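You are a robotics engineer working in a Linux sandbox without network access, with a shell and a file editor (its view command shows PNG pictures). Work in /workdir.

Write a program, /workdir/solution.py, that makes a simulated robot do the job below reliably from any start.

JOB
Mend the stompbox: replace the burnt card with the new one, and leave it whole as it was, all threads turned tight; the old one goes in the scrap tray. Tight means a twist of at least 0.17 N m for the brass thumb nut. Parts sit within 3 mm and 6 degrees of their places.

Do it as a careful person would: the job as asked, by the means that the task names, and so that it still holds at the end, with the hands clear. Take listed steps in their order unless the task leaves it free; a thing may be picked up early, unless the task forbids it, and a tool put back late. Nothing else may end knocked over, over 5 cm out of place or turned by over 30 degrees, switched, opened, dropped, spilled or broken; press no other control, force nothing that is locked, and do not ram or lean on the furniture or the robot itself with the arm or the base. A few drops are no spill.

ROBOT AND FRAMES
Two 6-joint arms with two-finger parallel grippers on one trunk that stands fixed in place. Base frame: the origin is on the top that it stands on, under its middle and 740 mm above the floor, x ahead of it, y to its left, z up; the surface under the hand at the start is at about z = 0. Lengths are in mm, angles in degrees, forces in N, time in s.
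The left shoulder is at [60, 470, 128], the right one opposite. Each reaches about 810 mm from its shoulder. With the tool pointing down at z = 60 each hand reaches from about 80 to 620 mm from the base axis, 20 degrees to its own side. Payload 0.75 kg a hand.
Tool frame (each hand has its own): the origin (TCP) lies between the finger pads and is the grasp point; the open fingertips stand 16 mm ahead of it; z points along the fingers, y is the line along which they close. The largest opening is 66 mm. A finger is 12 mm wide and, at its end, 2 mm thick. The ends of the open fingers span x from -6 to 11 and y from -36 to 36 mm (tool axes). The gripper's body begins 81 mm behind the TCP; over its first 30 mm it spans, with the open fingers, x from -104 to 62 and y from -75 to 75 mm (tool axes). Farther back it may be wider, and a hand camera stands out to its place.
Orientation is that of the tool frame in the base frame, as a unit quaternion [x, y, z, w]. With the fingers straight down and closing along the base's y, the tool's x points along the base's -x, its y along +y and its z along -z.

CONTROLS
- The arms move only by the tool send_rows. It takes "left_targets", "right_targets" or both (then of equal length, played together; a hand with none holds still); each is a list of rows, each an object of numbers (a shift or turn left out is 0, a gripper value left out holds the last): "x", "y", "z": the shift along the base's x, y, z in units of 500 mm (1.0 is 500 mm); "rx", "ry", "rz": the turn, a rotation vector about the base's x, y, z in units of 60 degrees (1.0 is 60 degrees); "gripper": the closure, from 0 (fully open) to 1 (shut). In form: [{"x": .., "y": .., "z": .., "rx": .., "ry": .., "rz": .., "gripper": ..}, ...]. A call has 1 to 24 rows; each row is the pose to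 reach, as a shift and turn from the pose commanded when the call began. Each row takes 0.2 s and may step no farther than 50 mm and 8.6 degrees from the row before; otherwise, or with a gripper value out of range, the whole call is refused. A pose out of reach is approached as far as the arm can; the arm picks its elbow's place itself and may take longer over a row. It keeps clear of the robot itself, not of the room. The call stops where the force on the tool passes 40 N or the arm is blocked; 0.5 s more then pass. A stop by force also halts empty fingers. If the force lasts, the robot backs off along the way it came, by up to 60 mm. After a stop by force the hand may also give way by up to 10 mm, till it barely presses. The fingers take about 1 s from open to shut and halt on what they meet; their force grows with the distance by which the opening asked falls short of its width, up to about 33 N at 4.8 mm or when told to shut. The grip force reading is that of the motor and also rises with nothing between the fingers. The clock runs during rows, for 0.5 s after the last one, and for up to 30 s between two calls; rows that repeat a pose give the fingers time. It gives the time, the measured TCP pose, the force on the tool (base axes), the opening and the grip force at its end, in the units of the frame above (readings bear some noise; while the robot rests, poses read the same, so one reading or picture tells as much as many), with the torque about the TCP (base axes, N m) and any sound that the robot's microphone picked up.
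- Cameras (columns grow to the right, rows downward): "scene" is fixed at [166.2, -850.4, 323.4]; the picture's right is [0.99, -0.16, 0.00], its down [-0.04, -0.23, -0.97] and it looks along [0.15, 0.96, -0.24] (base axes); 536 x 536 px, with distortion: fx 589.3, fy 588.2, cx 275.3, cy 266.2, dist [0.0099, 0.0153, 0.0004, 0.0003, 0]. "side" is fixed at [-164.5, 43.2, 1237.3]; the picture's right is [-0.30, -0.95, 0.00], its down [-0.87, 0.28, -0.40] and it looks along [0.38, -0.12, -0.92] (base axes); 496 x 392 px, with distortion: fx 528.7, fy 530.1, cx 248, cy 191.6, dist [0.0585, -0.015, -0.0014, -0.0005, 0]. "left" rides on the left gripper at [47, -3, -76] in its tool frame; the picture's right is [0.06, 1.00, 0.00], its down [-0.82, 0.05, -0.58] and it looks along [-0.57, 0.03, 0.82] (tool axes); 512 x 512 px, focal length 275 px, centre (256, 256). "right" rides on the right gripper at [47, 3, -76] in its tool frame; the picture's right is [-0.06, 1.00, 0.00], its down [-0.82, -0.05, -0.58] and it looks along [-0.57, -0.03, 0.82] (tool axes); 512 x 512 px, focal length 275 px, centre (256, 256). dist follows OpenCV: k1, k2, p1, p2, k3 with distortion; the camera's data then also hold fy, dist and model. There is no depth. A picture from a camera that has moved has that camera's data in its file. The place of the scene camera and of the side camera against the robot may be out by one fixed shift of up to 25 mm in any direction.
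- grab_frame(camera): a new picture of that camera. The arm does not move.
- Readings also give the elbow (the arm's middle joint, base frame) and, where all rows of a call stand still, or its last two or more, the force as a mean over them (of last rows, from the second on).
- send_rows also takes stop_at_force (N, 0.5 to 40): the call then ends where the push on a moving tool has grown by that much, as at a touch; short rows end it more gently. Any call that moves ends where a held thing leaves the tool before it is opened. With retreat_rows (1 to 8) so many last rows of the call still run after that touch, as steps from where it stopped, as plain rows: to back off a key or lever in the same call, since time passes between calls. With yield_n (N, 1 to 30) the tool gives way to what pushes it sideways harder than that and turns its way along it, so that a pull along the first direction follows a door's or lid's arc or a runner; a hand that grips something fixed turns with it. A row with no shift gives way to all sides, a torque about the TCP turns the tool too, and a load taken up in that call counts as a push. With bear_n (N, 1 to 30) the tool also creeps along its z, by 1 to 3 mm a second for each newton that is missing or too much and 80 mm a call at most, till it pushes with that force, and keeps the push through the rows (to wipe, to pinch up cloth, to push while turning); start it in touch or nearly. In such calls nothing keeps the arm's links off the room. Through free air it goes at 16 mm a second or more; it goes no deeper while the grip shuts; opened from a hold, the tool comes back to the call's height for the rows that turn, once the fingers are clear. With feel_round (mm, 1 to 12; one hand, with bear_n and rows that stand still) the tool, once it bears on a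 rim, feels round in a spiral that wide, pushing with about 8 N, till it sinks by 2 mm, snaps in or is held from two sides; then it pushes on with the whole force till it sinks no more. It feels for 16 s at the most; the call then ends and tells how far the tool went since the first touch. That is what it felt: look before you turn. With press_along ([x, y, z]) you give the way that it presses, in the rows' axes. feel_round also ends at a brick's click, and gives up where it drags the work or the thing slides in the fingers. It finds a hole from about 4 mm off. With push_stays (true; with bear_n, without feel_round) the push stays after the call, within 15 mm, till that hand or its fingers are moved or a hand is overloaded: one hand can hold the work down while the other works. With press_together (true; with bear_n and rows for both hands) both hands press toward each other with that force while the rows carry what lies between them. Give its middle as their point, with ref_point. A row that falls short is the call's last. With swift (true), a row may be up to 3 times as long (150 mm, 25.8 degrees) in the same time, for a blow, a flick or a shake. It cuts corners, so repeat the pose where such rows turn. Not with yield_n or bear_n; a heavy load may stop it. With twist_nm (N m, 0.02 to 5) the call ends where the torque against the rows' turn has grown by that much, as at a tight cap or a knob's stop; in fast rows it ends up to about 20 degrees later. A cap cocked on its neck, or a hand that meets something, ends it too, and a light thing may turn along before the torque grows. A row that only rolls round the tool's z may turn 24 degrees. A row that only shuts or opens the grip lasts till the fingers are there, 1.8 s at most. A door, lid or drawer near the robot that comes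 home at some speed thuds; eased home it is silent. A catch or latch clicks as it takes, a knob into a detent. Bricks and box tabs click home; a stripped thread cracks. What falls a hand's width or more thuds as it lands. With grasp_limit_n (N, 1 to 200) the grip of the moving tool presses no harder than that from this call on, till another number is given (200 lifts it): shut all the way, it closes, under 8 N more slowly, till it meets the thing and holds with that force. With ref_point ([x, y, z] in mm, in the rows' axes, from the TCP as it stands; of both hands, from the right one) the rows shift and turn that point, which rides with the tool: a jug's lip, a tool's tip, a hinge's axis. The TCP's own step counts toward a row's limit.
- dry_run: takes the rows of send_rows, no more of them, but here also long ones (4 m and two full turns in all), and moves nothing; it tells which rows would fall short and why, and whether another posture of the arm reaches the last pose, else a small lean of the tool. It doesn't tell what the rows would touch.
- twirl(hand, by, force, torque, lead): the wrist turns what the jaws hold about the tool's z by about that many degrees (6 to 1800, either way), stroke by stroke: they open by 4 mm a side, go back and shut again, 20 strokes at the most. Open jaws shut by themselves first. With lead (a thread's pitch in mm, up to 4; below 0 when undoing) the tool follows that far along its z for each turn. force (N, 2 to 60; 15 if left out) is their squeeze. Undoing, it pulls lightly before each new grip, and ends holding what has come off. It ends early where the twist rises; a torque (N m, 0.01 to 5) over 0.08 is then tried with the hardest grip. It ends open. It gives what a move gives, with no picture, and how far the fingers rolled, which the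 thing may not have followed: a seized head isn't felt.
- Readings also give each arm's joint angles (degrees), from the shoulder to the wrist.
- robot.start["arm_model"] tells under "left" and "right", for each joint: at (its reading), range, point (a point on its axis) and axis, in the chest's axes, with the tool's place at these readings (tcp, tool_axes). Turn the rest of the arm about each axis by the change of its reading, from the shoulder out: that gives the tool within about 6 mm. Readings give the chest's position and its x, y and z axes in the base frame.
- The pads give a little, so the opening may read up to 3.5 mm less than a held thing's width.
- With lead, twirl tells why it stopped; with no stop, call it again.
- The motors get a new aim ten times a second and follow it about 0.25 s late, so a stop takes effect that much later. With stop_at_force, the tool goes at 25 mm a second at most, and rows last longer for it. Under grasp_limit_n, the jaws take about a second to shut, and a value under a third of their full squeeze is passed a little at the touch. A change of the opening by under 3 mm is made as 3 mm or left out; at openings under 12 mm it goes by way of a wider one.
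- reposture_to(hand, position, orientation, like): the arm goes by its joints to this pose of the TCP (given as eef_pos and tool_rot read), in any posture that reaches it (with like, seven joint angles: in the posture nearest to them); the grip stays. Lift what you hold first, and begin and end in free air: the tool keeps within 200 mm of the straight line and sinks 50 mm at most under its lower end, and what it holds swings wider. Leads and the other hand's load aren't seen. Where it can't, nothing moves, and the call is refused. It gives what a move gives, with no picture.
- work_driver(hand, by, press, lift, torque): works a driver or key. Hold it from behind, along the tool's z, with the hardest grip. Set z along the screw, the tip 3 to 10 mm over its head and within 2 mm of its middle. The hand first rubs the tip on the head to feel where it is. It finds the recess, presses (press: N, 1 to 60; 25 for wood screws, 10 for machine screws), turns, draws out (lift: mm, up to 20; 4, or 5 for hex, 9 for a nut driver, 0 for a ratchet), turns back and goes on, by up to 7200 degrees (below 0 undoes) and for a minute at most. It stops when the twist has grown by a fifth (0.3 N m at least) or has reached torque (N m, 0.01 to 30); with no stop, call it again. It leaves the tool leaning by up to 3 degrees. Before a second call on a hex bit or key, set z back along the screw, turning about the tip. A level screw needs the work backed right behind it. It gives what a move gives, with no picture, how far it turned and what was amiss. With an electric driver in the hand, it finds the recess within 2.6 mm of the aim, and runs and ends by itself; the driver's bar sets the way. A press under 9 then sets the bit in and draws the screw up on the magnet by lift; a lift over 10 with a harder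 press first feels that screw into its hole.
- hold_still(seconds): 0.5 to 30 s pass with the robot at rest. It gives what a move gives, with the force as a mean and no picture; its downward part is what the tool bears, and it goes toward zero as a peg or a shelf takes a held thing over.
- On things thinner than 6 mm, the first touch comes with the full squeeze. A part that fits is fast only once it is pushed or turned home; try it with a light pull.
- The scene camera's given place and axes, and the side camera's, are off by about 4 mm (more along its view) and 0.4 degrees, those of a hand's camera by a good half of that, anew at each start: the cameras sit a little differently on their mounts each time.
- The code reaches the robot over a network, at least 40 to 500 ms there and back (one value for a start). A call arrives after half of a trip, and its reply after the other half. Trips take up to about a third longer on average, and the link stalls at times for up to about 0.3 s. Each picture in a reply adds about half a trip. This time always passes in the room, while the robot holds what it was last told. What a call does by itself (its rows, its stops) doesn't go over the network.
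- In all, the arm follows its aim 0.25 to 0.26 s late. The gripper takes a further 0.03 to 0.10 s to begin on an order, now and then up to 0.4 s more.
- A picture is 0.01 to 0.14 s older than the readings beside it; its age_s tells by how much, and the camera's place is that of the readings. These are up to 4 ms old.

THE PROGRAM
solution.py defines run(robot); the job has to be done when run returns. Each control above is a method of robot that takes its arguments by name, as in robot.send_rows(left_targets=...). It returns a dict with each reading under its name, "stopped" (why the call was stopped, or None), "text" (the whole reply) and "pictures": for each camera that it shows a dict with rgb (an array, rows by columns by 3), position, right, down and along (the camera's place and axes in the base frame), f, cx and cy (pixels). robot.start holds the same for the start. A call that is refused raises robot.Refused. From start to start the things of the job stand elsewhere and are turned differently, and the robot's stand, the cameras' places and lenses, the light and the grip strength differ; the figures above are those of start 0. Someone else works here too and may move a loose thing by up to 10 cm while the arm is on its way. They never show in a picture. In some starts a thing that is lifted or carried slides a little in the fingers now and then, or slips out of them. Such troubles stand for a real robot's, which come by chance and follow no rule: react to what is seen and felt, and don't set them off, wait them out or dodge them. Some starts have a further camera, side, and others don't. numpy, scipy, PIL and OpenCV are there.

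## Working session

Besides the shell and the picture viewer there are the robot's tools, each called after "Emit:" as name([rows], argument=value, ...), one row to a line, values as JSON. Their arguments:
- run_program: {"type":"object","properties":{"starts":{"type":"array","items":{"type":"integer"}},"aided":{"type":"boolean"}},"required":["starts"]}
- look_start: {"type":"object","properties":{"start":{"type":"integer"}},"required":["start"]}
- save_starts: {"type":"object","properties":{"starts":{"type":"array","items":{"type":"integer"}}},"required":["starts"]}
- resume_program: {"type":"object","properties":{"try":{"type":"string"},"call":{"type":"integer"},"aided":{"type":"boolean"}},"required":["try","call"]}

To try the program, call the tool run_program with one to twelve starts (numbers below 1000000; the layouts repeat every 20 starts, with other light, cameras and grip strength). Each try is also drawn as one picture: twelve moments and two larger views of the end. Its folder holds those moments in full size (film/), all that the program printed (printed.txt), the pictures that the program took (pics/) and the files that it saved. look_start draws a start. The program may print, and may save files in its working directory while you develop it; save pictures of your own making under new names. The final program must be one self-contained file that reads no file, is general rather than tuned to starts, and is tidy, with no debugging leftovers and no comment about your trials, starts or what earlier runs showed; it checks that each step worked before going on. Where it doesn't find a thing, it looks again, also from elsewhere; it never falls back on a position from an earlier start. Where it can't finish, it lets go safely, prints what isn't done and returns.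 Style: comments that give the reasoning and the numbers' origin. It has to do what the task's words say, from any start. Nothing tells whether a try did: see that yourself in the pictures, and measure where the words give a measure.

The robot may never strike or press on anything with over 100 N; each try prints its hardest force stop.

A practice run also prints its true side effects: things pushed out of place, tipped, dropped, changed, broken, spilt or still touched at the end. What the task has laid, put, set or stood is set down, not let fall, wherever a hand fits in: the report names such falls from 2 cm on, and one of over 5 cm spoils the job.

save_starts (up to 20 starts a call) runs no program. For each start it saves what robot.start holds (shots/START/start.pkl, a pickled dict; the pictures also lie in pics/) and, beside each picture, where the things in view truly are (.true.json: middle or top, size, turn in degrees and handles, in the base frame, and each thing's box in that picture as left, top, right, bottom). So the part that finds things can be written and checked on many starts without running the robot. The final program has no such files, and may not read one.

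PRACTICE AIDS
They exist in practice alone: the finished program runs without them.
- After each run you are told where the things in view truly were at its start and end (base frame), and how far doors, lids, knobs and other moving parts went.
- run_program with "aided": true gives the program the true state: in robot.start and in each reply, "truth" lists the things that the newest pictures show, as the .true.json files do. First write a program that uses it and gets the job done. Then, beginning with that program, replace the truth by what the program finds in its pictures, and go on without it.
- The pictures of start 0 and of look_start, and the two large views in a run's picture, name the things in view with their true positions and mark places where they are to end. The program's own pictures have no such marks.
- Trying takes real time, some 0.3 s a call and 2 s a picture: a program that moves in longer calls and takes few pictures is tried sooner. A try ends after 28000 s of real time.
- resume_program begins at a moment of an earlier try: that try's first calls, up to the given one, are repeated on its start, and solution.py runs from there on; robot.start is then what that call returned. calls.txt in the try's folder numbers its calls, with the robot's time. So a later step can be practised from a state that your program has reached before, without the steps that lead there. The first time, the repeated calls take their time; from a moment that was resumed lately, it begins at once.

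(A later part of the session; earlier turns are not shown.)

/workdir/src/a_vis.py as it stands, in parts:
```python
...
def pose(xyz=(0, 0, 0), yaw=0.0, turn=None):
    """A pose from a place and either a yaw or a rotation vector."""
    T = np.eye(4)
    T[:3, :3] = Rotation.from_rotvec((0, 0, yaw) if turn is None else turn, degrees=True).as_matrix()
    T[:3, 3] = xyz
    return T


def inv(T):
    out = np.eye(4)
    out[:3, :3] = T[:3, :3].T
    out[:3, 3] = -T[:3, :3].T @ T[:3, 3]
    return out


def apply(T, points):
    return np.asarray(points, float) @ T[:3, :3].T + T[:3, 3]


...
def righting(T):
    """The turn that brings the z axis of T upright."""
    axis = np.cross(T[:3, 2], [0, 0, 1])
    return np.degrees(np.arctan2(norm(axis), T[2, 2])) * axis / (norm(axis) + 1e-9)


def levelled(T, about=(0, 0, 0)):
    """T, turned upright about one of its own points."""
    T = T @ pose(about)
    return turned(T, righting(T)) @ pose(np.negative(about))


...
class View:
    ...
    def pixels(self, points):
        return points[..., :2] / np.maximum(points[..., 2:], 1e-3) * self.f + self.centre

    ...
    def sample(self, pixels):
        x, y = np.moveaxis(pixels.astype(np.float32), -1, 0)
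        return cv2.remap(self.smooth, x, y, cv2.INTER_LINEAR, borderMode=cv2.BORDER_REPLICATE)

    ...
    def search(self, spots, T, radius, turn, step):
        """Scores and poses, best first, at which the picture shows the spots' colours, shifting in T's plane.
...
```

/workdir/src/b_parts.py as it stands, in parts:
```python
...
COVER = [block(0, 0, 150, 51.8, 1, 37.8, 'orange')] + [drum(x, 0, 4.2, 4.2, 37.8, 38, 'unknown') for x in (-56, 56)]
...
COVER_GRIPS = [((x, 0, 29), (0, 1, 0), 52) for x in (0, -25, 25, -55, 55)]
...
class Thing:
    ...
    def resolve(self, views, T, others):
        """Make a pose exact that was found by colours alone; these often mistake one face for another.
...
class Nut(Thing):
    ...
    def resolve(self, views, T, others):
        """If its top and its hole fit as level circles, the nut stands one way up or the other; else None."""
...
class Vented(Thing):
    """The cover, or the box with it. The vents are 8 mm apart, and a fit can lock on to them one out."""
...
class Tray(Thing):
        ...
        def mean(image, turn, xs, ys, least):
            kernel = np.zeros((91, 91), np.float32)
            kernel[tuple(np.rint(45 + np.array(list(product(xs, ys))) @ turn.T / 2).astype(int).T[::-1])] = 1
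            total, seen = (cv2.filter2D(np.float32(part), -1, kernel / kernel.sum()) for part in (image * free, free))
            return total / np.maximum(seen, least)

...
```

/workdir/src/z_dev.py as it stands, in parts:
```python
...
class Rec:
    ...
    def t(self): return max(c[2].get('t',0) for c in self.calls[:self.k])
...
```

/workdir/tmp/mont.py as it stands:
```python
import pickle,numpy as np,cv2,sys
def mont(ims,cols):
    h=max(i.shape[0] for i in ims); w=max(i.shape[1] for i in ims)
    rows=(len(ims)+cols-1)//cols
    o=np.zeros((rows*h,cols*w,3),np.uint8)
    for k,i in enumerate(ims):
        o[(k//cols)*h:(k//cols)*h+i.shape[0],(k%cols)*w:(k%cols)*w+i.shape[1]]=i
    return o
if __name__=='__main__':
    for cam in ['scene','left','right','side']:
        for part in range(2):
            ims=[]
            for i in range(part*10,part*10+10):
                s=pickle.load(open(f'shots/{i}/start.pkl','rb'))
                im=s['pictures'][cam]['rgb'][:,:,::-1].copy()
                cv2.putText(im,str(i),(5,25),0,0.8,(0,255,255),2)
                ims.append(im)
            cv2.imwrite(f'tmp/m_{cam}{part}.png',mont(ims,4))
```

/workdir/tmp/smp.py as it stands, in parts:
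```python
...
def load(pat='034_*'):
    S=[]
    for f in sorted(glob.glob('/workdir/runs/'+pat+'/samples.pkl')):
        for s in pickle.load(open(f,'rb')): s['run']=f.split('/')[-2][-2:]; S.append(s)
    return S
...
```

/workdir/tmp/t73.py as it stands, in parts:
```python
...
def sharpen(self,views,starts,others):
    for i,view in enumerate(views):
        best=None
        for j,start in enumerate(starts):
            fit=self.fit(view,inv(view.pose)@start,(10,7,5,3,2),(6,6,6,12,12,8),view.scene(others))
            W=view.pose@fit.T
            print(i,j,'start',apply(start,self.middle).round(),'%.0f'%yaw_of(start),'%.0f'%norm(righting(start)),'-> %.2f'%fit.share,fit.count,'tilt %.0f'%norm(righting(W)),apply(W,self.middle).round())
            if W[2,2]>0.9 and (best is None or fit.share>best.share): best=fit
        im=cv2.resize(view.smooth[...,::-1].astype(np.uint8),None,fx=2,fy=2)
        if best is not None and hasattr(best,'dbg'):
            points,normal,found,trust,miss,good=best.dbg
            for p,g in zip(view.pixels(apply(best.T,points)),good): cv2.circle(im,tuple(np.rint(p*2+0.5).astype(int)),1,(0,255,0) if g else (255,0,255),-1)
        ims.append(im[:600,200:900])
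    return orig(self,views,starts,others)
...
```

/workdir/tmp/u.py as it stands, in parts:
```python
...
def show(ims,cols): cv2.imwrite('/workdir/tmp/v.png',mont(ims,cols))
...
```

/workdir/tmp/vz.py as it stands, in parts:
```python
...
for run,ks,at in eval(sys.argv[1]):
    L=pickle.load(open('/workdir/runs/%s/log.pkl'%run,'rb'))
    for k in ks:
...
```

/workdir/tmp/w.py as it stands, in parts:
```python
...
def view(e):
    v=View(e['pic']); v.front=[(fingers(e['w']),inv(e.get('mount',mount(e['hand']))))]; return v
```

View /workdir/tmp/v.png

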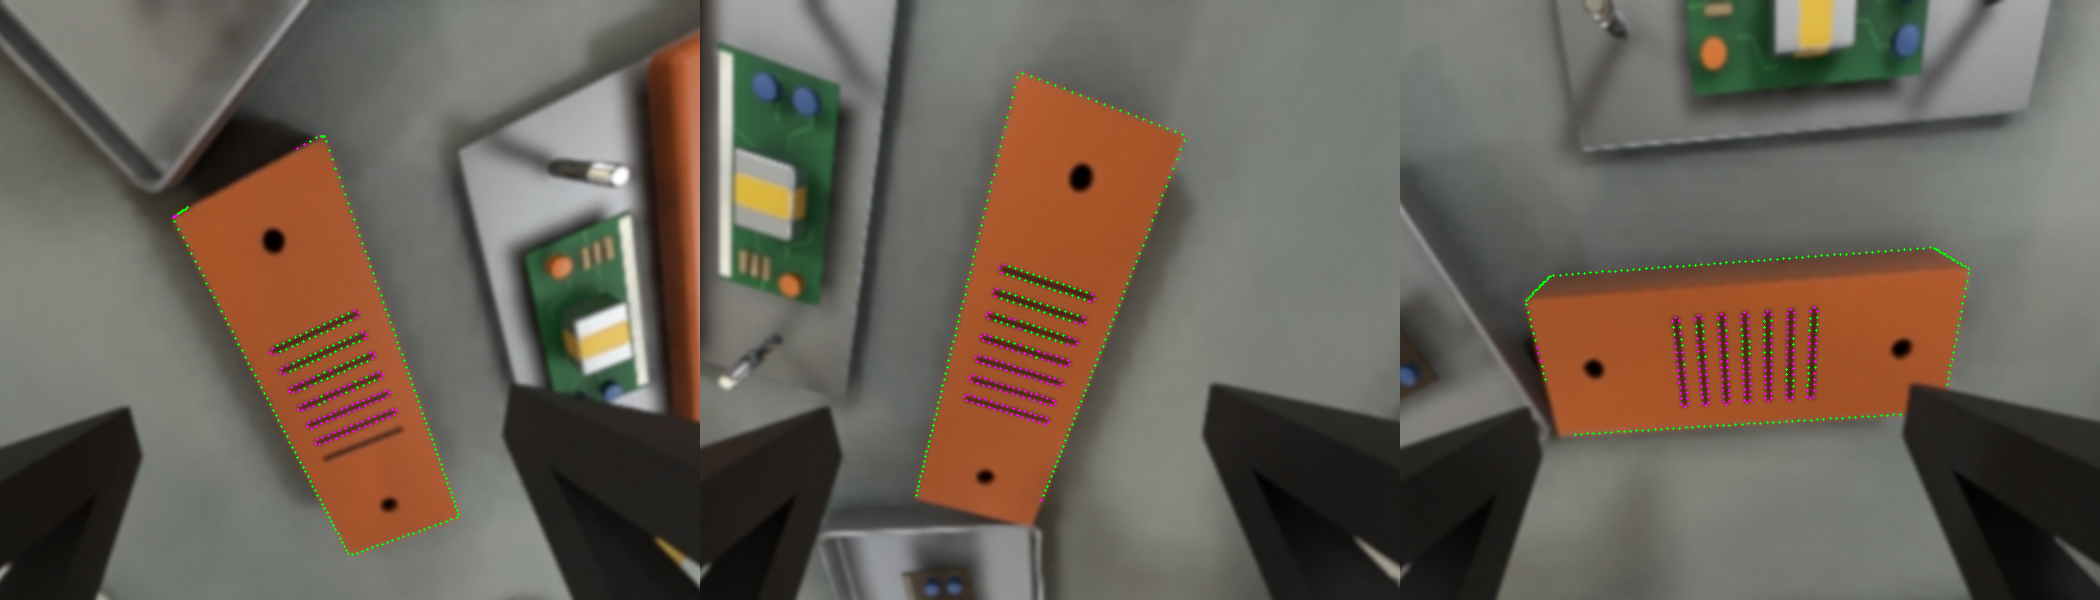

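```bash
cd /workdir; cat > tmp/t74.py <<'EOF'
import re,glob,collections,numpy as np
rows=collections.defaultdict(list)
for f in sorted(glob.glob('/workdir/runs/0[3-5]*/log.txt')):
    run=f.split('/')[-2]
    if run<'038': continue
    for l in open(f):
        m=re.search(r'#(\d+) ([lr]) saw (cover|stompbox) ([\d.]+) (\d+)',l)
        if m: rows[m[3]].append((float(m[4]),int(m[5]),run,int(m[1]),m[2]))
for k,v in rows.items():
    s=np.array([x[0] for x in v]); print(k,len(s),np.percentile(s,[0,0.5,1,2,5,10,25,50]))
    for x in sorted(v)[:14]: print('  ',x)
EOF
python tmp/t74.py; grep -c . /dev/null; grep -l "close cover" runs/*/log.txt | tr '\n' ' '; grep -h "r saw" runs/052_start182/log.txt | cut -c1-60 | head -30; cat tmp/w.py
```

```text
stompbox 3359 [0.62  0.65  0.68  0.72  0.77  0.838 0.91  0.95 ]
   (0.62, 129, '038_start27', 0, 'l')
   (0.62, 183, '039_start21', 42, 'r')
   (0.63, 95, '041_start64', 54, 'l')
   (0.63, 171, '044_start85', 25, 'l')
   (0.63, 177, '051_start161', 23, 'r')
   (0.63, 187, '040_start21', 24, 'r')
   (0.64, 184, '041_start61', 27, 'r')
   (0.64, 186, '051_start161', 25, 'r')
   (0.64, 191, '045_start121', 25, 'r')
   (0.64, 251, '043_start72', 56, 'l')
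   (0.64, 258, '045_start99', 21, 'r')
   (0.64, 279, '051_start157', 52, 'r')
   (0.64, 281, '045_start97', 23, 'l')
   (0.65, 195, '045_start101', 24, 'r')
cover 463 [0.77   0.8693 0.8962 0.9124 0.941  0.96   0.98   0.99  ]
   (0.77, 371, '044_start87', 40, 'l')
   (0.85, 361, '043_start74', 57, 'r')
   (0.86, 357, '043_start76', 39, 'l')
   (0.89, 380, '045_start103', 36, 'l')
   (0.89, 391, '051_start151', 36, 'r')
   (0.9, 356, '046_start114', 46, 'r')
   (0.9, 387, '045_start133', 42, 'l')
   (0.91, 382, '043_start76', 48, 'l')
   (0.91, 388, '043_start80', 44, 'r')
   (0.91, 394, '044_start94', 37, 'r')
   (0.92, 392, '043_start73', 41, 'l')
   (0.92, 630, '051_start151', 38, 'r')
   (0.93, 386, '051_start158', 37, 'r')
   (0.93, 407, '041_start71', 39, 'r')
0
runs/036_start24/log.txt runs/037_start26/log.txt runs/038_start21/log.txt runs/038_start24/log.txt runs/038_start27/log.txt runs/039_start21/log.txt runs/039_start24/log.txt runs/039_start27/log.txt runs/040_start28/log.txt runs/040_start33/log.txt runs/040_start36/log.txt runs/041_start65/log.txt runs/043_start76/log.txt runs/044_start85/log.txt runs/044_start95/log.txt runs/045_start97/log.txt runs/045_start98/log.txt runs/046_start108/log.txt runs/046_start109/log.txt runs/046_start114/log.txt runs/052_start182/log.txt runs/052_start184/log.txt 12   #3 r saw scrap tray 0.00 0 at [ 320. -190.    0.] -72.0
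79   #10 r saw stompbox 0.95 481 at [185.71  -2.37   1.01] -
81   #11 r saw stompbox 0.95 533 at [184.65  -3.67   0.7 ] -
86   #12 r saw stompbox 0.97 478 at [184.7   -3.73   0.64] -
92   #13 r saw stompbox 0.94 456 at [184.33  -3.82   0.79] -
141   #15 r saw thumb nut 0.93 89 at [ 181.85 -137.41    1.4
186   #21 r saw scrap tray 0.00 0 at [ 312.34 -198.8     0. 
188   #22 r saw stompbox 0.81 269 at [189.07  -5.51   0.3 ] 
190   #23 r saw stompbox 0.78 270 at [189.26  -5.8    0.3 ] 
194   #24 r saw stompbox 0.73 234 at [188.73  -5.95   0.31] 
199   #25 r saw stompbox 0.78 257 at [188.55  -5.66   0.31] 
230   #27 r saw burnt card 0.87 186 at [ 313.72 -198.29    3
233   #28 r saw scrap tray 0.00 0 at [ 310.85 -195.09    0. 
233   #28 r saw burnt card 0.94 99 at [ 312.88 -197.26    2.
295   #42 r saw scrap tray 0.00 0 at [ 326.06 -190.14    0. 
390   #50 r saw scrap tray 0.00 0 at [ 322.18 -191.11    0. 
394   #52 r saw scrap tray 0.00 0 at [ 324.78 -192.22    0. 
396   #53 r saw scrap tray 0.00 0 at [ 310.19 -199.06    0. 
482   #65 r saw cover 1.00 524 at [323.31   2.03   0.68] 96.
485   #66 r saw stompbox 0.89 410 at [188.04  -1.68   0.67] 
487   #67 r saw stompbox 0.89 453 at [188.3   -2.73   0.4 ] 
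490   #68 r saw cover 0.95 415 at [323.57   4.4    0.87] 96.
492   #69 r saw cover 0.99 580 at [324.04   4.12   0.63] 96.
496   #70 r saw cover 0.95 675 at [323.51   4.12   0.36] 96.
499   #71 r saw cover 0.95 676 at [323.55   3.82   0.44] 96.
501   #72 r saw cover 0.95 673 at [323.52   4.04   0.45] 96.
515   #74 r saw stompbox 0.89 152 at [188.41  -2.91   0.43] 
693   #92 r saw stompbox 0.93 367 at [185.84  -1.45   0.14] 
695   #93 r saw stompbox 0.99 385 at [185.27  -0.27   0.57] 
697   #94 r saw thumb nut 0.93 51 at [ 180.53 -137.68   -1.2
import sys,pickle,json,time
sys.path[:0]=['/workdir/tmp']
from mont import mont
for f in ('a_vis','b_parts','b_stray'): exec(open(f'/workdir/src/{f}.py').read())
np.set_printoptions(suppress=True,linewidth=200,precision=2)
_init=View.__init__
def _i(self,p): _init(self,p); self.rgb=p['rgb']
View.__init__=_i
src=open('/workdir/tmp/u.py').read(); exec(src[src.index('def draw'):])
def view(e):
    v=View(e['pic']); v.front=[(fingers(e['w']),inv(e.get('mount',mount(e['hand']))))]; return v
```

```bash
cd /workdir/tmp; cat > t75.py <<'EOF'
from w import *
import re,glob
cover=Vented('cover', COVER, dict(orange=70, black=12, table=45), period=180, grips=COVER_GRIPS)
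def stripes(view,T):
    x, y = np.mgrid[-28:28:0.5, -10:11:5]
    T=inv(view.pose)@T
    at=view.pixels(apply(T, np.dstack([x, y, np.full_like(x, 38)])))
    light = np.log(view.sample(at).mean(axis=2) + 12)
    return abs(np.mean((light - light.mean()) * np.exp(2j * np.pi * x / 8)))*(inv(T)[2,3]>38)
ims=[]
for f in sorted(glob.glob('/workdir/runs/0[3-5]*/log.txt')):
    run=f.split('/')[-2]; L=None
    for l in open(f):
        m=re.search(r'#(\d+) close cover ([\d.]+).*tilt (\d+)',l)
        if not m: continue
        L=L or pickle.load(open('/workdir/runs/%s/log.pkl'%run,'rb')); k=int(m[1])
        if k>=len(L) or 'stray' not in L[k]: print(run,k,'??'); continue
        vs=[]
        for j in (k-2,k-1,k):
            if j<k and L[j].get('stray'): continue
            v=view(L[j]); v.pose=L[j]['tool']@L[j]['mount']; vs.append(v)
        T=vs[-1].pose@L[k]['stray'][-1][1]
        cover.pose=levelled(T)
        E=cover.resolve(vs,T,[])
        if E is None: print(len(ims),run,k,'none')
        else:
            over=E @ pose(cover.middle, turn=(180,0,0)) @ pose(-cover.middle)
            tr=[t for t in (L[k]['truth'] or []) if 'cover' in t['name']]
            print(len(ims),run,k,'tilt %.0f'%norm(righting(E)),'%.2f %d'%cover.dbg,'own',np.round([stripes(v,E) for v in vs],3),'over',np.round([stripes(v,over) for v in vs],3),tr and tr[0].get('tilt'))
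        im=cv2.resize(vs[-1].rgb[...,::-1],(256,256),interpolation=cv2.INTER_AREA); cv2.putText(im,str(len(ims)),(3,15),0,0.5,(0,255,255),1); ims.append(im)
show(ims,7)
EOF
time python t75.py
```

```text
0 036_start24 24 tilt 1 0.97 174 own [0.01 0.   0.  ] over [0. 0. 0.] 180
1 036_start24 29 tilt 4 0.95 158 own [0. 0. 0.] over [0. 0. 0.] 180
2 036_start24 37 tilt 139 0.73 94 own [0. 0. 0.] over [0.01 0.03 0.  ] 90
3 036_start24 41 none
4 036_start24 46 none
5 036_start24 53 none
6 036_start24 57 none
7 036_start24 62 none
8 036_start24 69 none
9 036_start24 73 none
10 036_start24 78 none
11 036_start24 85 none
12 036_start24 89 none
13 037_start26 88 tilt 3 0.99 177 own [0.14 0.15 0.15] over [0. 0. 0.] 0
14 037_start26 93 tilt 1 1.00 176 own [0.14 0.15 0.16] over [0. 0. 0.] 0
15 037_start26 109 tilt 1 0.94 234 own [0.11 0.17 0.16] over [0. 0. 0.] 0
16 038_start21 33 tilt 22 1.00 172 own [0.19 0.18 0.18] over [0. 0. 0.] 22
17 038_start21 37 tilt 23 0.96 234 own [0.2  0.17 0.19] over [0. 0. 0.] 22
18 038_start21 41 tilt 20 0.99 169 own [0.2  0.17 0.19] over [0. 0. 0.] 22
19 038_start21 45 tilt 20 1.00 178 own [0.2  0.17 0.19] over [0. 0. 0.] 22
20 038_start21 49 tilt 21 1.00 176 own [0.19 0.18 0.18] over [0. 0. 0.] 22
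21 038_start21 53 tilt 23 0.96 265 own [0.2  0.18 0.19] over [0. 0. 0.] 22
22 038_start21 56 tilt 22 1.00 182 own [0.2  0.18] over [0. 0.] 22
23 038_start24 42 tilt 0 1.00 168 own [0.16 0.18 0.18] over [0. 0. 0.] 0
24 038_start27 37 tilt 0 0.98 179 own [0.18 0.2  0.21] over [0. 0. 0.] 0
25 039_start21 34 tilt 13 0.94 158 own [0.09 0.11 0.11] over [0. 0. 0.] 14
26 039_start24 34 tilt 1 0.97 406 own [0.16 0.19 0.19] over [0. 0. 0.] 0
27 039_start27 27 tilt 0 1.00 180 own [0.18 0.2  0.2 ] over [0. 0. 0.] 0
28 040_start28 54 tilt 3 0.85 155 own [0.13 0.14 0.15] over [0. 0. 0.] 0
29 040_start33 111 tilt 6 0.86 353 own [0.14 0.16 0.16] over [0. 0. 0.] 6
30 040_start36 102 tilt 3 1.00 172 own [0.14 0.17 0.16] over [0. 0. 0.] 0
31 041_start65 45 tilt 2 0.99 177 own [0.17 0.2  0.21] over [0. 0. 0.] 0
32 043_start76 44 tilt 0 1.00 182 own [0.1  0.11 0.11] over [0. 0. 0.] 0
33 044_start85 28 tilt 2 0.77 118 own [0.13 0.14 0.14] over [0. 0. 0.] 0
34 044_start95 44 tilt 1 1.00 170 own [0.12 0.14 0.14] over [0. 0. 0.] 0
35 045_start97 25 tilt 2 0.98 160 own [0.15 0.17 0.17] over [0. 0. 0.] 0
36 045_start98 42 tilt 1 0.97 407 own [0.16 0.16 0.19] over [0. 0. 0.] 0
37 046_start108 22 tilt 19 0.82 138 own [0.15 0.15 0.14] over [0. 0. 0.] 13
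38 046_start109 43 tilt 1 1.00 176 own [0.14 0.17 0.17] over [0. 0. 0.] 0
39 046_start114 45 tilt 1 0.94 396 own [0.17 0.15 0.18] over [0. 0. 0.] 0
40 052_start182 43 tilt 179 0.96 176 own [0. 0. 0.] over [0.12 0.14 0.13] 0
41 052_start182 53 tilt 170 1.00 188 own [0. 0. 0.] over [0. 0. 0.] 170
42 052_start182 61 tilt 90 0.99 193 own [0. 0. 0.] over [0.   0.01 0.  ] 90
43 052_start184 26 tilt 0 0.92 370 own [0.15 0.16 0.17] over [0. 0. 0.] 0
real	2m8.663s
user	2m6.958s
sys	0m1.406s
```

View /workdir/tmp/v.png

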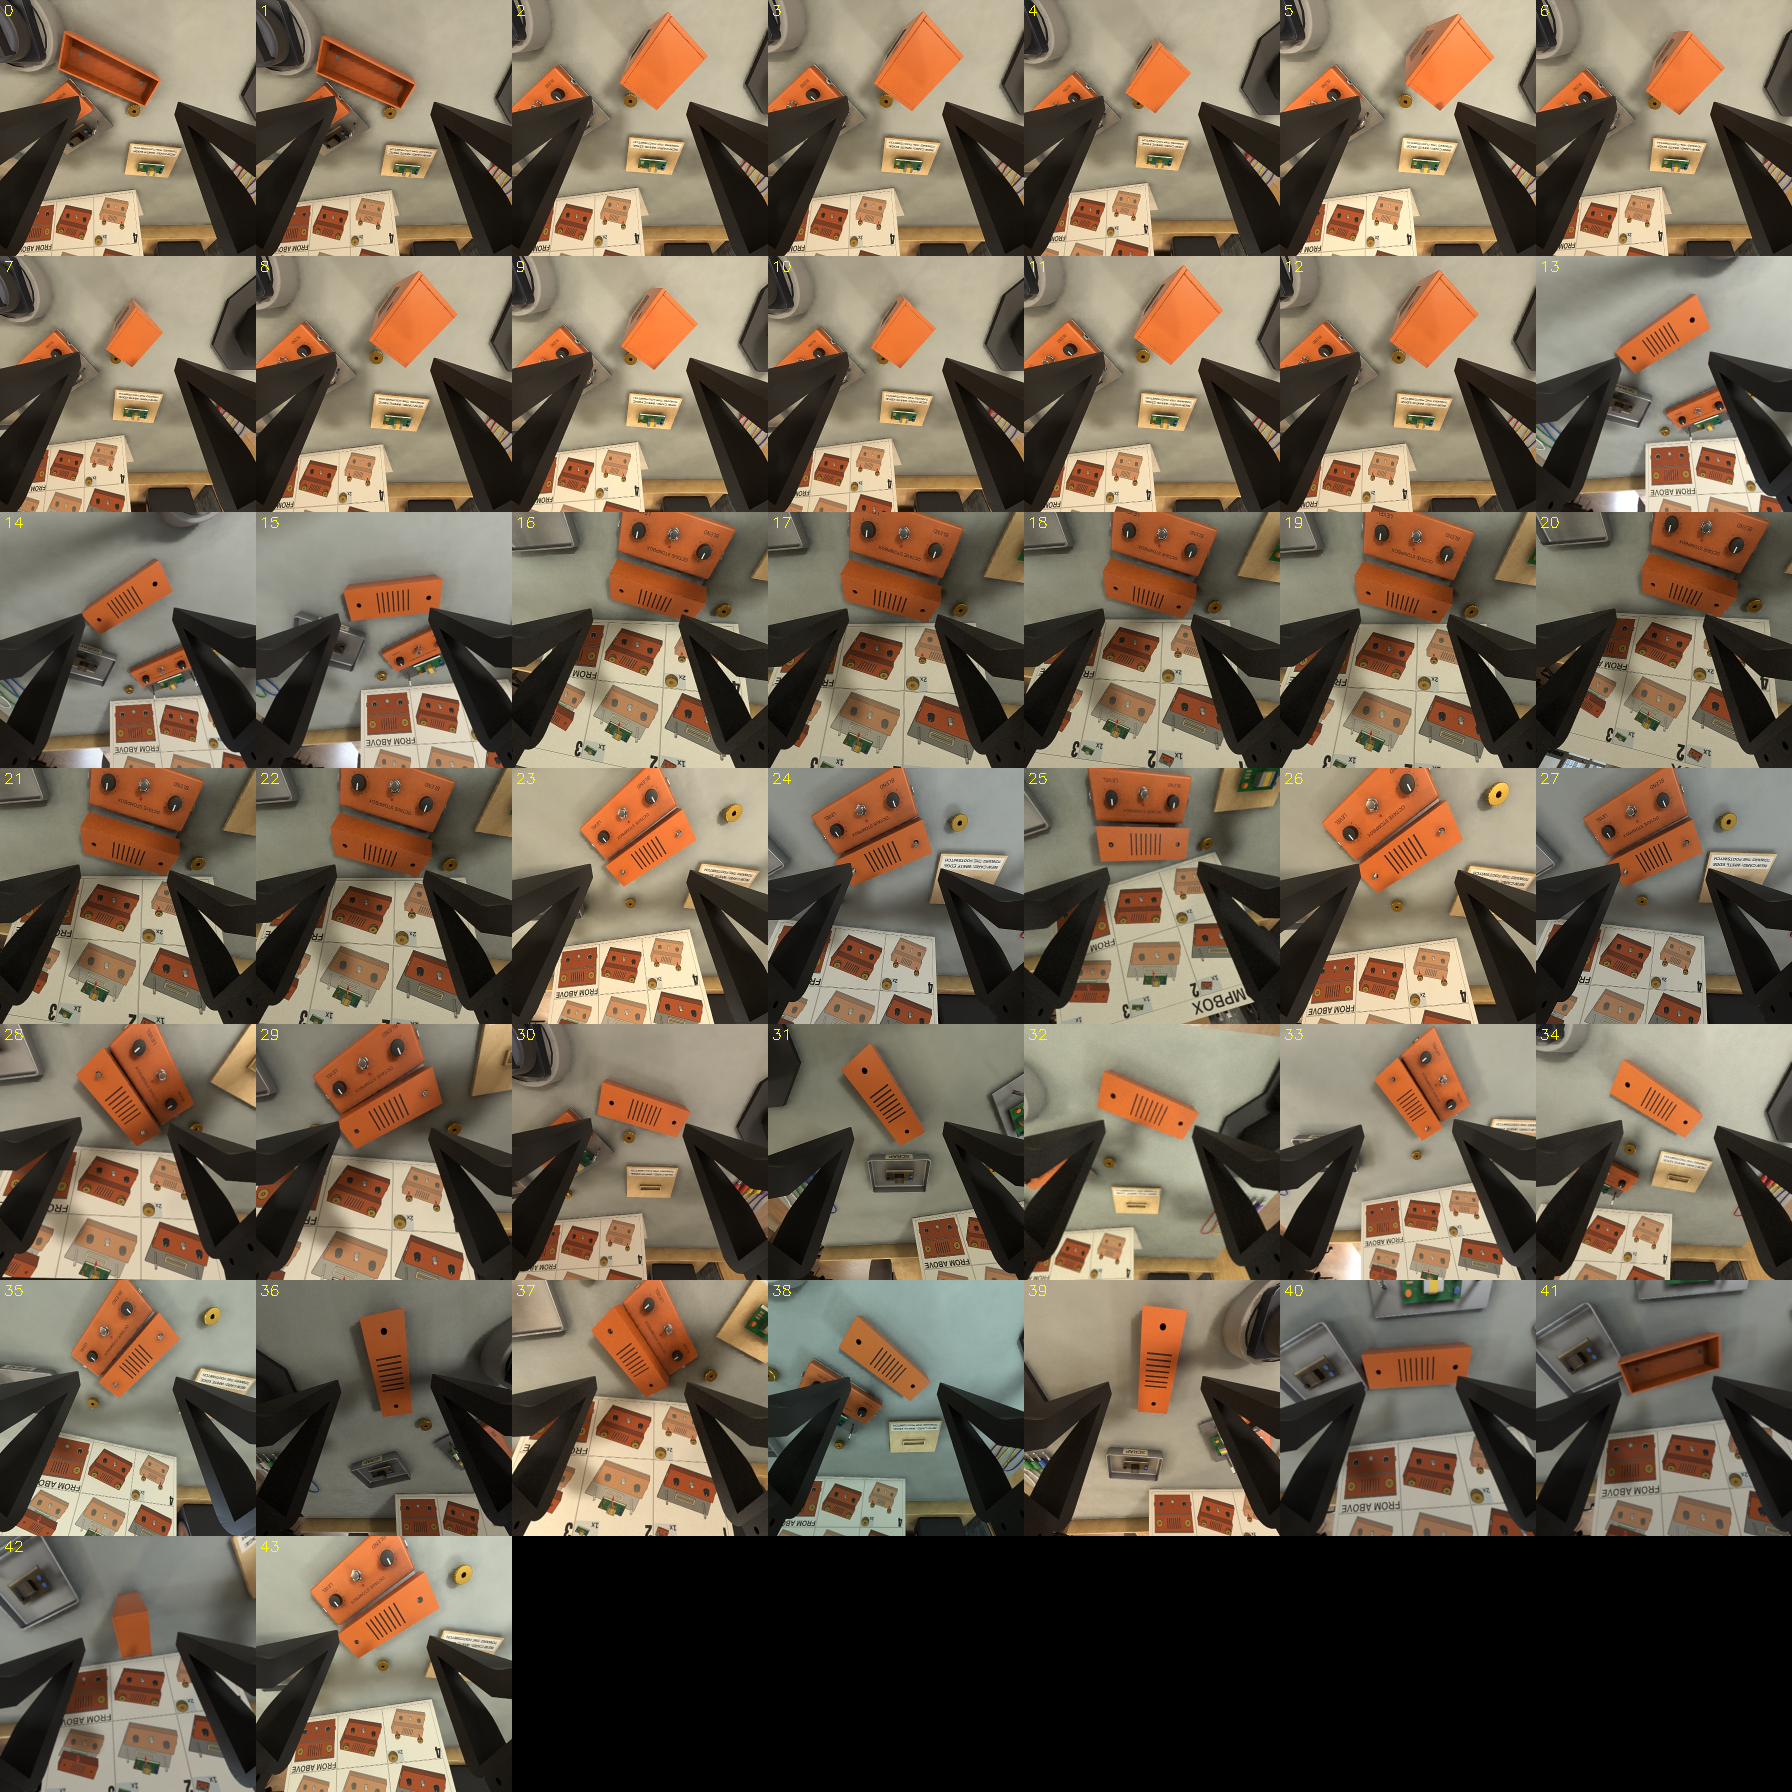

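```bash
cd /workdir; for r in 052_start180 052_start188; do grep -n -B4 -A6 "LOST TRACK stompbox" runs/$r/log.txt | cut -c1-190; echo; done; for f in runs/04[3-9]*/log.txt runs/05*/log.txt; do grep -A1 RECENTRE $f | grep -v RECENTRE | grep -v '^--' | cut -c1-50 | sed "s|^|$(basename $(dirname $f)) |"; done | awk '{print $1,$4,$5,$6,$7,$8}' | tr '\n' ';' | cut -c1-5000
```

```text
259-408    stroke  [212.4   0.7  76.3] f [-0.4, 1.4, -0.1] tq -0.12 w 23.5 32.7 q6 149.8 lag 0.42  stompbox 235,-69,29/-40/0 brass thu 214,-8,59/21/0 brass thu 256,-258,9/-22/0
260-409    wind 4.1
261-412    stroke  [210.6   1.5  75.1] f [-1.5, -0.6, -2.9] tq -0.07 w 23.5 32.8 q6 150.3 lag 0.17  stompbox 233,-69,29/-40/0 brass thu 212,-7,58/83/0 brass thu 256,-258,9/-22/0
262-412 RECENTRE [-3.9  1. ]
263:418   #58 LOST TRACK stompbox 0.11 40
264-418   #58 r saw stompbox 0.90 346 at [233.59 -64.4    2.07] -40.2 moved [-3.62 -2.    0.21  1.26] lean [1.81 1.09] spare 97
265-418    align [-5.42  0.9   0.12 -0.37 -0.    1.25]
266-420   #59 r saw stompbox 0.91 313 at [233.18 -64.09   1.66] -40.2 moved [-0.19 -0.15 -0.17 -0.01] lean [1.97 0.94] spare 97
267-420    align [ 0.15  1.24  0.01  0.11 -0.11  0.09]
268-423   #60 r saw stompbox 0.91 324 at [233.49 -64.     1.89] -40.2 moved [0.2  0.17 0.29 0.05] lean [1.96 0.86] spare 97
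269-423    align [-0.24 -0.31 -0.24 -0.21 -0.11  0.05]

230-376    stroke  [410.2  92.2  70.9] f [0.8, 1.4, 0.1] tq -0.13 w 23.4 32.8 q6 -150.0 lag -0.48  stompbox 346,83,29/-139/0 brass thu 410,94,57/91/0 brass thu 252,-31,9/104/0
231-377    wind 0.1
232-379    stroke  [410.6  93.2  70.6] f [-4.6, 6.6, -1.1] tq -0.14 w 23.4 33.3 q6 -150.0 lag -0.47  stompbox 346,83,29/-139/0 brass thu 410,95,56/151/0 brass thu 252,-31,9/104/0
233-379 RECENTRE [3.1 2.1]
234:386   #48 LOST TRACK stompbox 0.11 42
235-386   #48 l saw stompbox 0.93 360 at [345.22  81.9    0.5 ] -139.2 moved [-4.17 -1.55  0.01  1.35] lean [0.39 0.53] spare 74
236-386    align [ 2.86  4.34 -0.82 -0.36 -0.02  1.39]
237-391   #49 l saw stompbox 0.92 327 at [345.26  82.19   0.31] -139.2 moved [ 0.11 -0.19  0.   -0.04] lean [0.6  0.53] spare 77
238-391    align [ 1.88  0.12 -0.53 -0.38 -0.14  0.13]
239-395   #50 l saw stompbox 0.92 339 at [345.19  82.2    0.24] -139.2 moved [ 0.08 -0.09 -0.03  0.01] lean [0.62 0.5 ] spare 77
240-395    align [-0.33  0.06  0.06  0.07  0.05 -0.05]

043_start72 LOST TRACK stompbox 0.09 34;043_start74 l saw stompbox 0.91 355;043_start75 r saw stompbox 0.85 385;043_start78 l saw stompbox 0.88 311;043_start78 l saw stompbox 0.83 268;043_start80 r saw stompbox 0.90 333;044_start86 r saw stompbox 0.87 396;044_start86 l saw stompbox 0.92 292;044_start87 l saw stompbox 0.86 279;044_start87 l saw stompbox 0.91 310;044_start88 l saw stompbox 0.92 366;044_start88 l saw stompbox 0.92 372;044_start88 l saw stompbox 0.92 377;044_start88 l saw stompbox 0.91 372;044_start89 l saw stompbox 0.88 366;044_start92 l saw stompbox 0.92 352;045_start96 l saw stompbox 0.87 324;045_start99 LOST TRACK stompbox 0.13 62;046_start105 l saw stompbox 0.90 339;046_start106 l saw stompbox 0.85 292;046_start106 l saw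 stompbox 0.87 306;046_start106 l saw stompbox 0.95 330;046_start107 LOST TRACK stompbox 0.19 90;046_start107 l saw stompbox 0.87 331;046_start107 l saw stompbox 0.90 351;046_start108 l saw stompbox 0.91 323;046_start108 l saw stompbox 0.90 347;046_start108 l saw stompbox 0.88 322;046_start110 l saw stompbox 0.88 314;046_start114 l saw stompbox 0.88 425;046_start114 l saw stompbox 0.91 354;046_start116 l saw stompbox 0.87 323;046_start117 LOST TRACK stompbox 0.14 56;047_start117 l saw stompbox 0.87 298;048_start107 l saw stompbox 0.88 331;051_start154 l saw stompbox 0.86 404;051_start158 l saw stompbox 0.94 362;052_start180 LOST TRACK stompbox 0.11 40;052_start186 l saw stompbox 0.89 325;052_start186 l saw stompbox 0.89 327;052_start188 LOST TRACK stompbox 0.11 42;052_start191 l saw stompbox 0.97 323;
```

```bash
cd /workdir; cat src/c_arm.py
```

```text
# ---------------------------------------------------------------- moving an arm

# How stiff each joint is (N m/rad), from how far it gives under a known push.
STIFFNESS = np.array([43, 265, 227, 10, 117, 10])
# The mm and degrees that a row counts in.
UNITS = dict(x=500, y=500, z=500, rx=60, ry=60, rz=60)


class Arm:
    """One arm, in the poses that its motors read.

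    Each joint rests anywhere within a dead band round its command. A move therefore leads each joint by half
    its band and ends with the command in the band's middle, where the joint stops creeping. The middle is
    learnt from where the joints come to rest.
    """

    def __init__(self, robot, side):
        self.robot, self.side = robot, side
        model = robot.start['arm_model'][side]
        self.used = [j for j in range(7) if norm(model['axis'][j]) > 0.5]
        self.axes = np.array([np.array(model['axis'][j]) / norm(model['axis'][j]) for j in self.used])
        self.points = np.array(model['point'])[self.used] + robot.start['chest position']
        self.zero, self.range = np.array(model['at'])[self.used], np.array(model['range'])[self.used]
        self.home, self.heard = self.pose_in(robot.start), ''
        self.note(robot.start)
        self.sense = np.sign(self.axes[5] @ self.home[:3, 2])
        self.shoulder, self.wrist = self.points[1], apply(inv(self.home), self.points[4])
        self.span = norm(self.points[2] - self.points[1]) + norm(self.points[4] - self.points[2])
        self.learnt, self.doubt = np.zeros(6), np.full(6, 0.15 ** 2)
        self.settle()

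    def settle(self):
        """Rows count from the last command, which neither the start nor a stop tells. Set it to stay in place."""
        self.aim = self.forward(self.joints + self.band(self.joints)[0])[0]
        with suppress(self.robot.Refused):
            self.note(self.robot.reposture_to(
                hand=self.side, position=self.aim[:3, 3].tolist(), like=self.reply[self.side + '_joint angles'],
                orientation=Rotation.from_matrix(self.aim[:3, :3]).as_quat().tolist()))
            rep(self, 'settled')  #D

    def pose_in(self, reply):
        turn = Rotation.from_quat(reply[self.side + '_tool_rot']).as_rotvec(degrees=True)
        return pose(reply[self.side + '_eef_pos'], turn=turn)

    def note(self, reply):
        self.reply, self.read, self.width = reply, self.pose_in(reply), reply[self.side + '_grip_width']
        self.joints = self.solve(self.read, np.array(reply[self.side + '_joint angles'])[self.used])
        self.heard += str(reply.get('heard', ''))

    def forward(self, joints):
        """The tool's pose at these joint angles, and its change for a degree of each joint."""
        T, axes, points = np.eye(4), [], []
        turns = Rotation.from_rotvec(self.axes * (joints - self.zero)[:, None], degrees=True).as_matrix()
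        for axis, point, turn in zip(self.axes, self.points, turns):
            axes.append(T[:3, :3] @ axis)
            points.append(apply(T, point))
            link = np.eye(4)
            link[:3, :3], link[:3, 3] = turn, point - turn @ point
            T = T @ link
        T = T @ self.home
        return T, np.c_[np.radians(np.cross(axes, T[:3, 3] - points)), axes].T

    def solve(self, T, joints):
        joints = joints.copy()
        for _ in range(40):
            now, J = self.forward(joints)
            step = np.linalg.solve(J.T @ J + 1e-3 * np.eye(6), J.T @ between(now, T))
            joints += step / max(1, np.abs(step).max() / 15)
            if np.abs(step).max() < 0.003:
                break
        return joints

    def spare(self, T):
        """How much farther the arm could stretch its wrist at this pose."""
        return self.span - norm(apply(T, self.wrist) - self.shoulder)

    def can(self, T):
        """Whether the arm gets to this pose with room at its stops, and without straightening its wrist."""
        if self.spare(T) < 8:
            return False
        path, (low, high) = self.path(T, 40)[1:], self.range.T
        return path[:, 4].min() > 30 and np.all((low + 5 < path) & (path < high - 5))

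    def roll_at(self, T):
        """About where the last joint stands at this pose, with the tool pointing down."""
        def against_arm(T):
            out = T[:2, 3] - self.shoulder[:2]
            return np.degrees(np.arctan2(out[1], out[0]) - np.arctan2(T[1, 1], T[0, 1]))
        return wrap(self.zero[5] + self.sense * (against_arm(T) - against_arm(self.home)))

    def band(self, joints):
        """Middle and half width of each joint's dead band; the shoulder's grow with the lever of the arm's weight."""
        lever = abs(np.degrees(self.forward(joints)[1][2, 1]))
        return (self.learnt + [0, -0.0028 * (lever - 50), -0.5, 0, 0, 0],
                np.array([0.17, 0.0016 * lever, 0.42, 0.13, 0.15, 0.22]))

    def give(self, joints, force):
        """How far each joint gives under an upward force on the tool."""
        return np.degrees(np.degrees(self.forward(joints)[1][2]) / 1000 * force / STIFFNESS)

    def bend(self, force):
        """How far the tool gives under an upward force: 0.5 mm a newton with the arm bent, 1.7 stretched."""
        return (self.forward(self.joints)[1] @ self.give(self.joints, force))[2]

    def send(self, aims, grips=(), **options):
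        """Play these commanded poses, one a row, with openings by row number. Tells whether all of them ran."""
        for first in range(0, len(aims), 24):
            rows = [{axis: float(change / unit) for (axis, unit), change in zip(UNITS.items(), between(self.aim, T))}
                    for T in aims[first:first + 24]]
            for k, opening in dict(grips).items():
                if first <= k < first + 24:
                    rows[k - first]['gripper'] = float(np.clip(1 - opening / 66.0, 0, 1))
            reply = self.robot.send_rows(**{self.side + '_targets': rows}, **options)
            self.note(reply)
            self.aim = aims[first:first + 24][-1]
            if reply['stopped'] or any('out of reach' in key for key in reply):
                say('SHORT', reply['stopped'], {k: v for k, v in reply.items() if 'reach' in k})  #D
                self.settle()
                return False
        return True

    def spaced(self, aims):
        """These poses, with more between wherever a row would pass the 50 mm or 8.6 degrees allowed."""
        out = [self.aim]
        for T in aims:
            last, change = out[-1], between(out[-1], T)
            count = int(max(norm(change[:3]) / 48, norm(change[3:]) / 8)) + 1
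            out += [moved_by(last, change * k / count) for k in range(1, count + 1)]
        return out[1:]

    def path(self, goal, step):
        """Joint angles from here straight to the goal, step mm apart at most; the wrist rolls as its stops allow."""
        start, end = self.joints, self.solve(goal, self.joints)
        roll = np.r_[np.zeros(5), wrap(end[5]) - start[5]]
        change = between(self.read, self.forward(np.r_[end[:5], start[5]])[0])
        count = int(np.ceil(max(norm(change[:3]) / step, (norm(change[3:]) + abs(roll[5])) / 7.0, 1)))
        path = [start]
        for k in range(1, count + 1):
            unrolled = self.solve(moved_by(self.read, change * k / count), np.r_[path[-1][:5], start[5]])
            path.append(unrolled + roll * k / count)

    def move(self, goal, step=30.0, opening=None, learn=True):
        path = self.path(goal, step)
        lead, aims = np.zeros(6), []
        for before, joints in zip(path, path[1:]):
            middle, half = self.band(joints)
            lead = np.clip(lead + (joints - before) / 0.12, -1, 1)
            aims.append(self.forward(joints + middle + lead * half)[0])
        aims += [aims[-1]] * 2 + [self.forward(joints + middle)[0]]
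        done = self.send(self.spaced(aims), {} if opening is None else {0: opening})
        JL.append((ROBOT[0].k - 1, self.side, path[0], joints, self.joints, lead, self.learnt.copy(), half, between(goal, self.read), learn))  #D
        self.doubt += 0.02 ** 2 + (0.002 * norm(joints - path[0])) ** 2
        if done and learn:
            gain = (np.abs(lead) == 1) * self.doubt / (self.doubt + 0.2 ** 2)
            self.learnt += gain * np.clip(joints - self.joints, -0.5, 0.5)
            self.doubt *= 1 - gain
        return done

    def bear(self, goals, force):
        """Go through these poses with the joints wound up for a downward push of so many newtons.

        Just aiming lower would also push sideways, as the joints differ in stiffness.
        """
        aims, joints = [], self.joints
        for goal in goals:
            joints = self.solve(goal, joints)
            aims.append(self.forward(joints + self.band(joints)[0] - self.give(joints, force))[0])
        change = between(self.aim, aims[0])
        return self.send(self.spaced([moved_by(self.aim, change * k / 3) for k in (1, 2)] + aims + aims[-1:]))

    def set_opening(self, opening):
        self.send([self.aim], {0: opening})

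    def roll(self, by, opening=None, **options):
        """Turn about the tool's own axis, 22 degrees a row, after setting the opening."""
        count = int(np.ceil(abs(by) / 22)) or 1
        aims = [self.aim @ pose(yaw=by * k / count) for k in (*range(count + 1), count)]
        return self.send(aims, {} if opening is None else {0: opening}, **options)

    def wind(self, to, opening, height):
        """Open the fingers and roll the last joint to this angle, keeping the tool at that height.

        Rolling shakes the other joints loose, and a stretched arm then sinks by up to 6 mm.
        """
        self.roll(to - self.sense * self.joints[5], opening)
        say('   wind', '%.1f' % (self.read[2, 3] - height))  #D
        if abs(height - self.read[2, 3]) > 1.5:
            self.send([raised(self.aim, 0.8 * np.clip(height - self.read[2, 3], -2, 8))] * 2)

    def lean_on(self, force):
        """Wind the joints up for so many newtons more of downward push."""
        self.send([self.forward(self.solve(self.aim, self.joints) - self.give(self.joints, force))[0]] * 2)

    def twist(self):
        """The torque with which the wrist turns clockwise, its own friction included."""
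        return -np.dot(self.reply[self.side + '_torque'], self.read[:3, 2])
```

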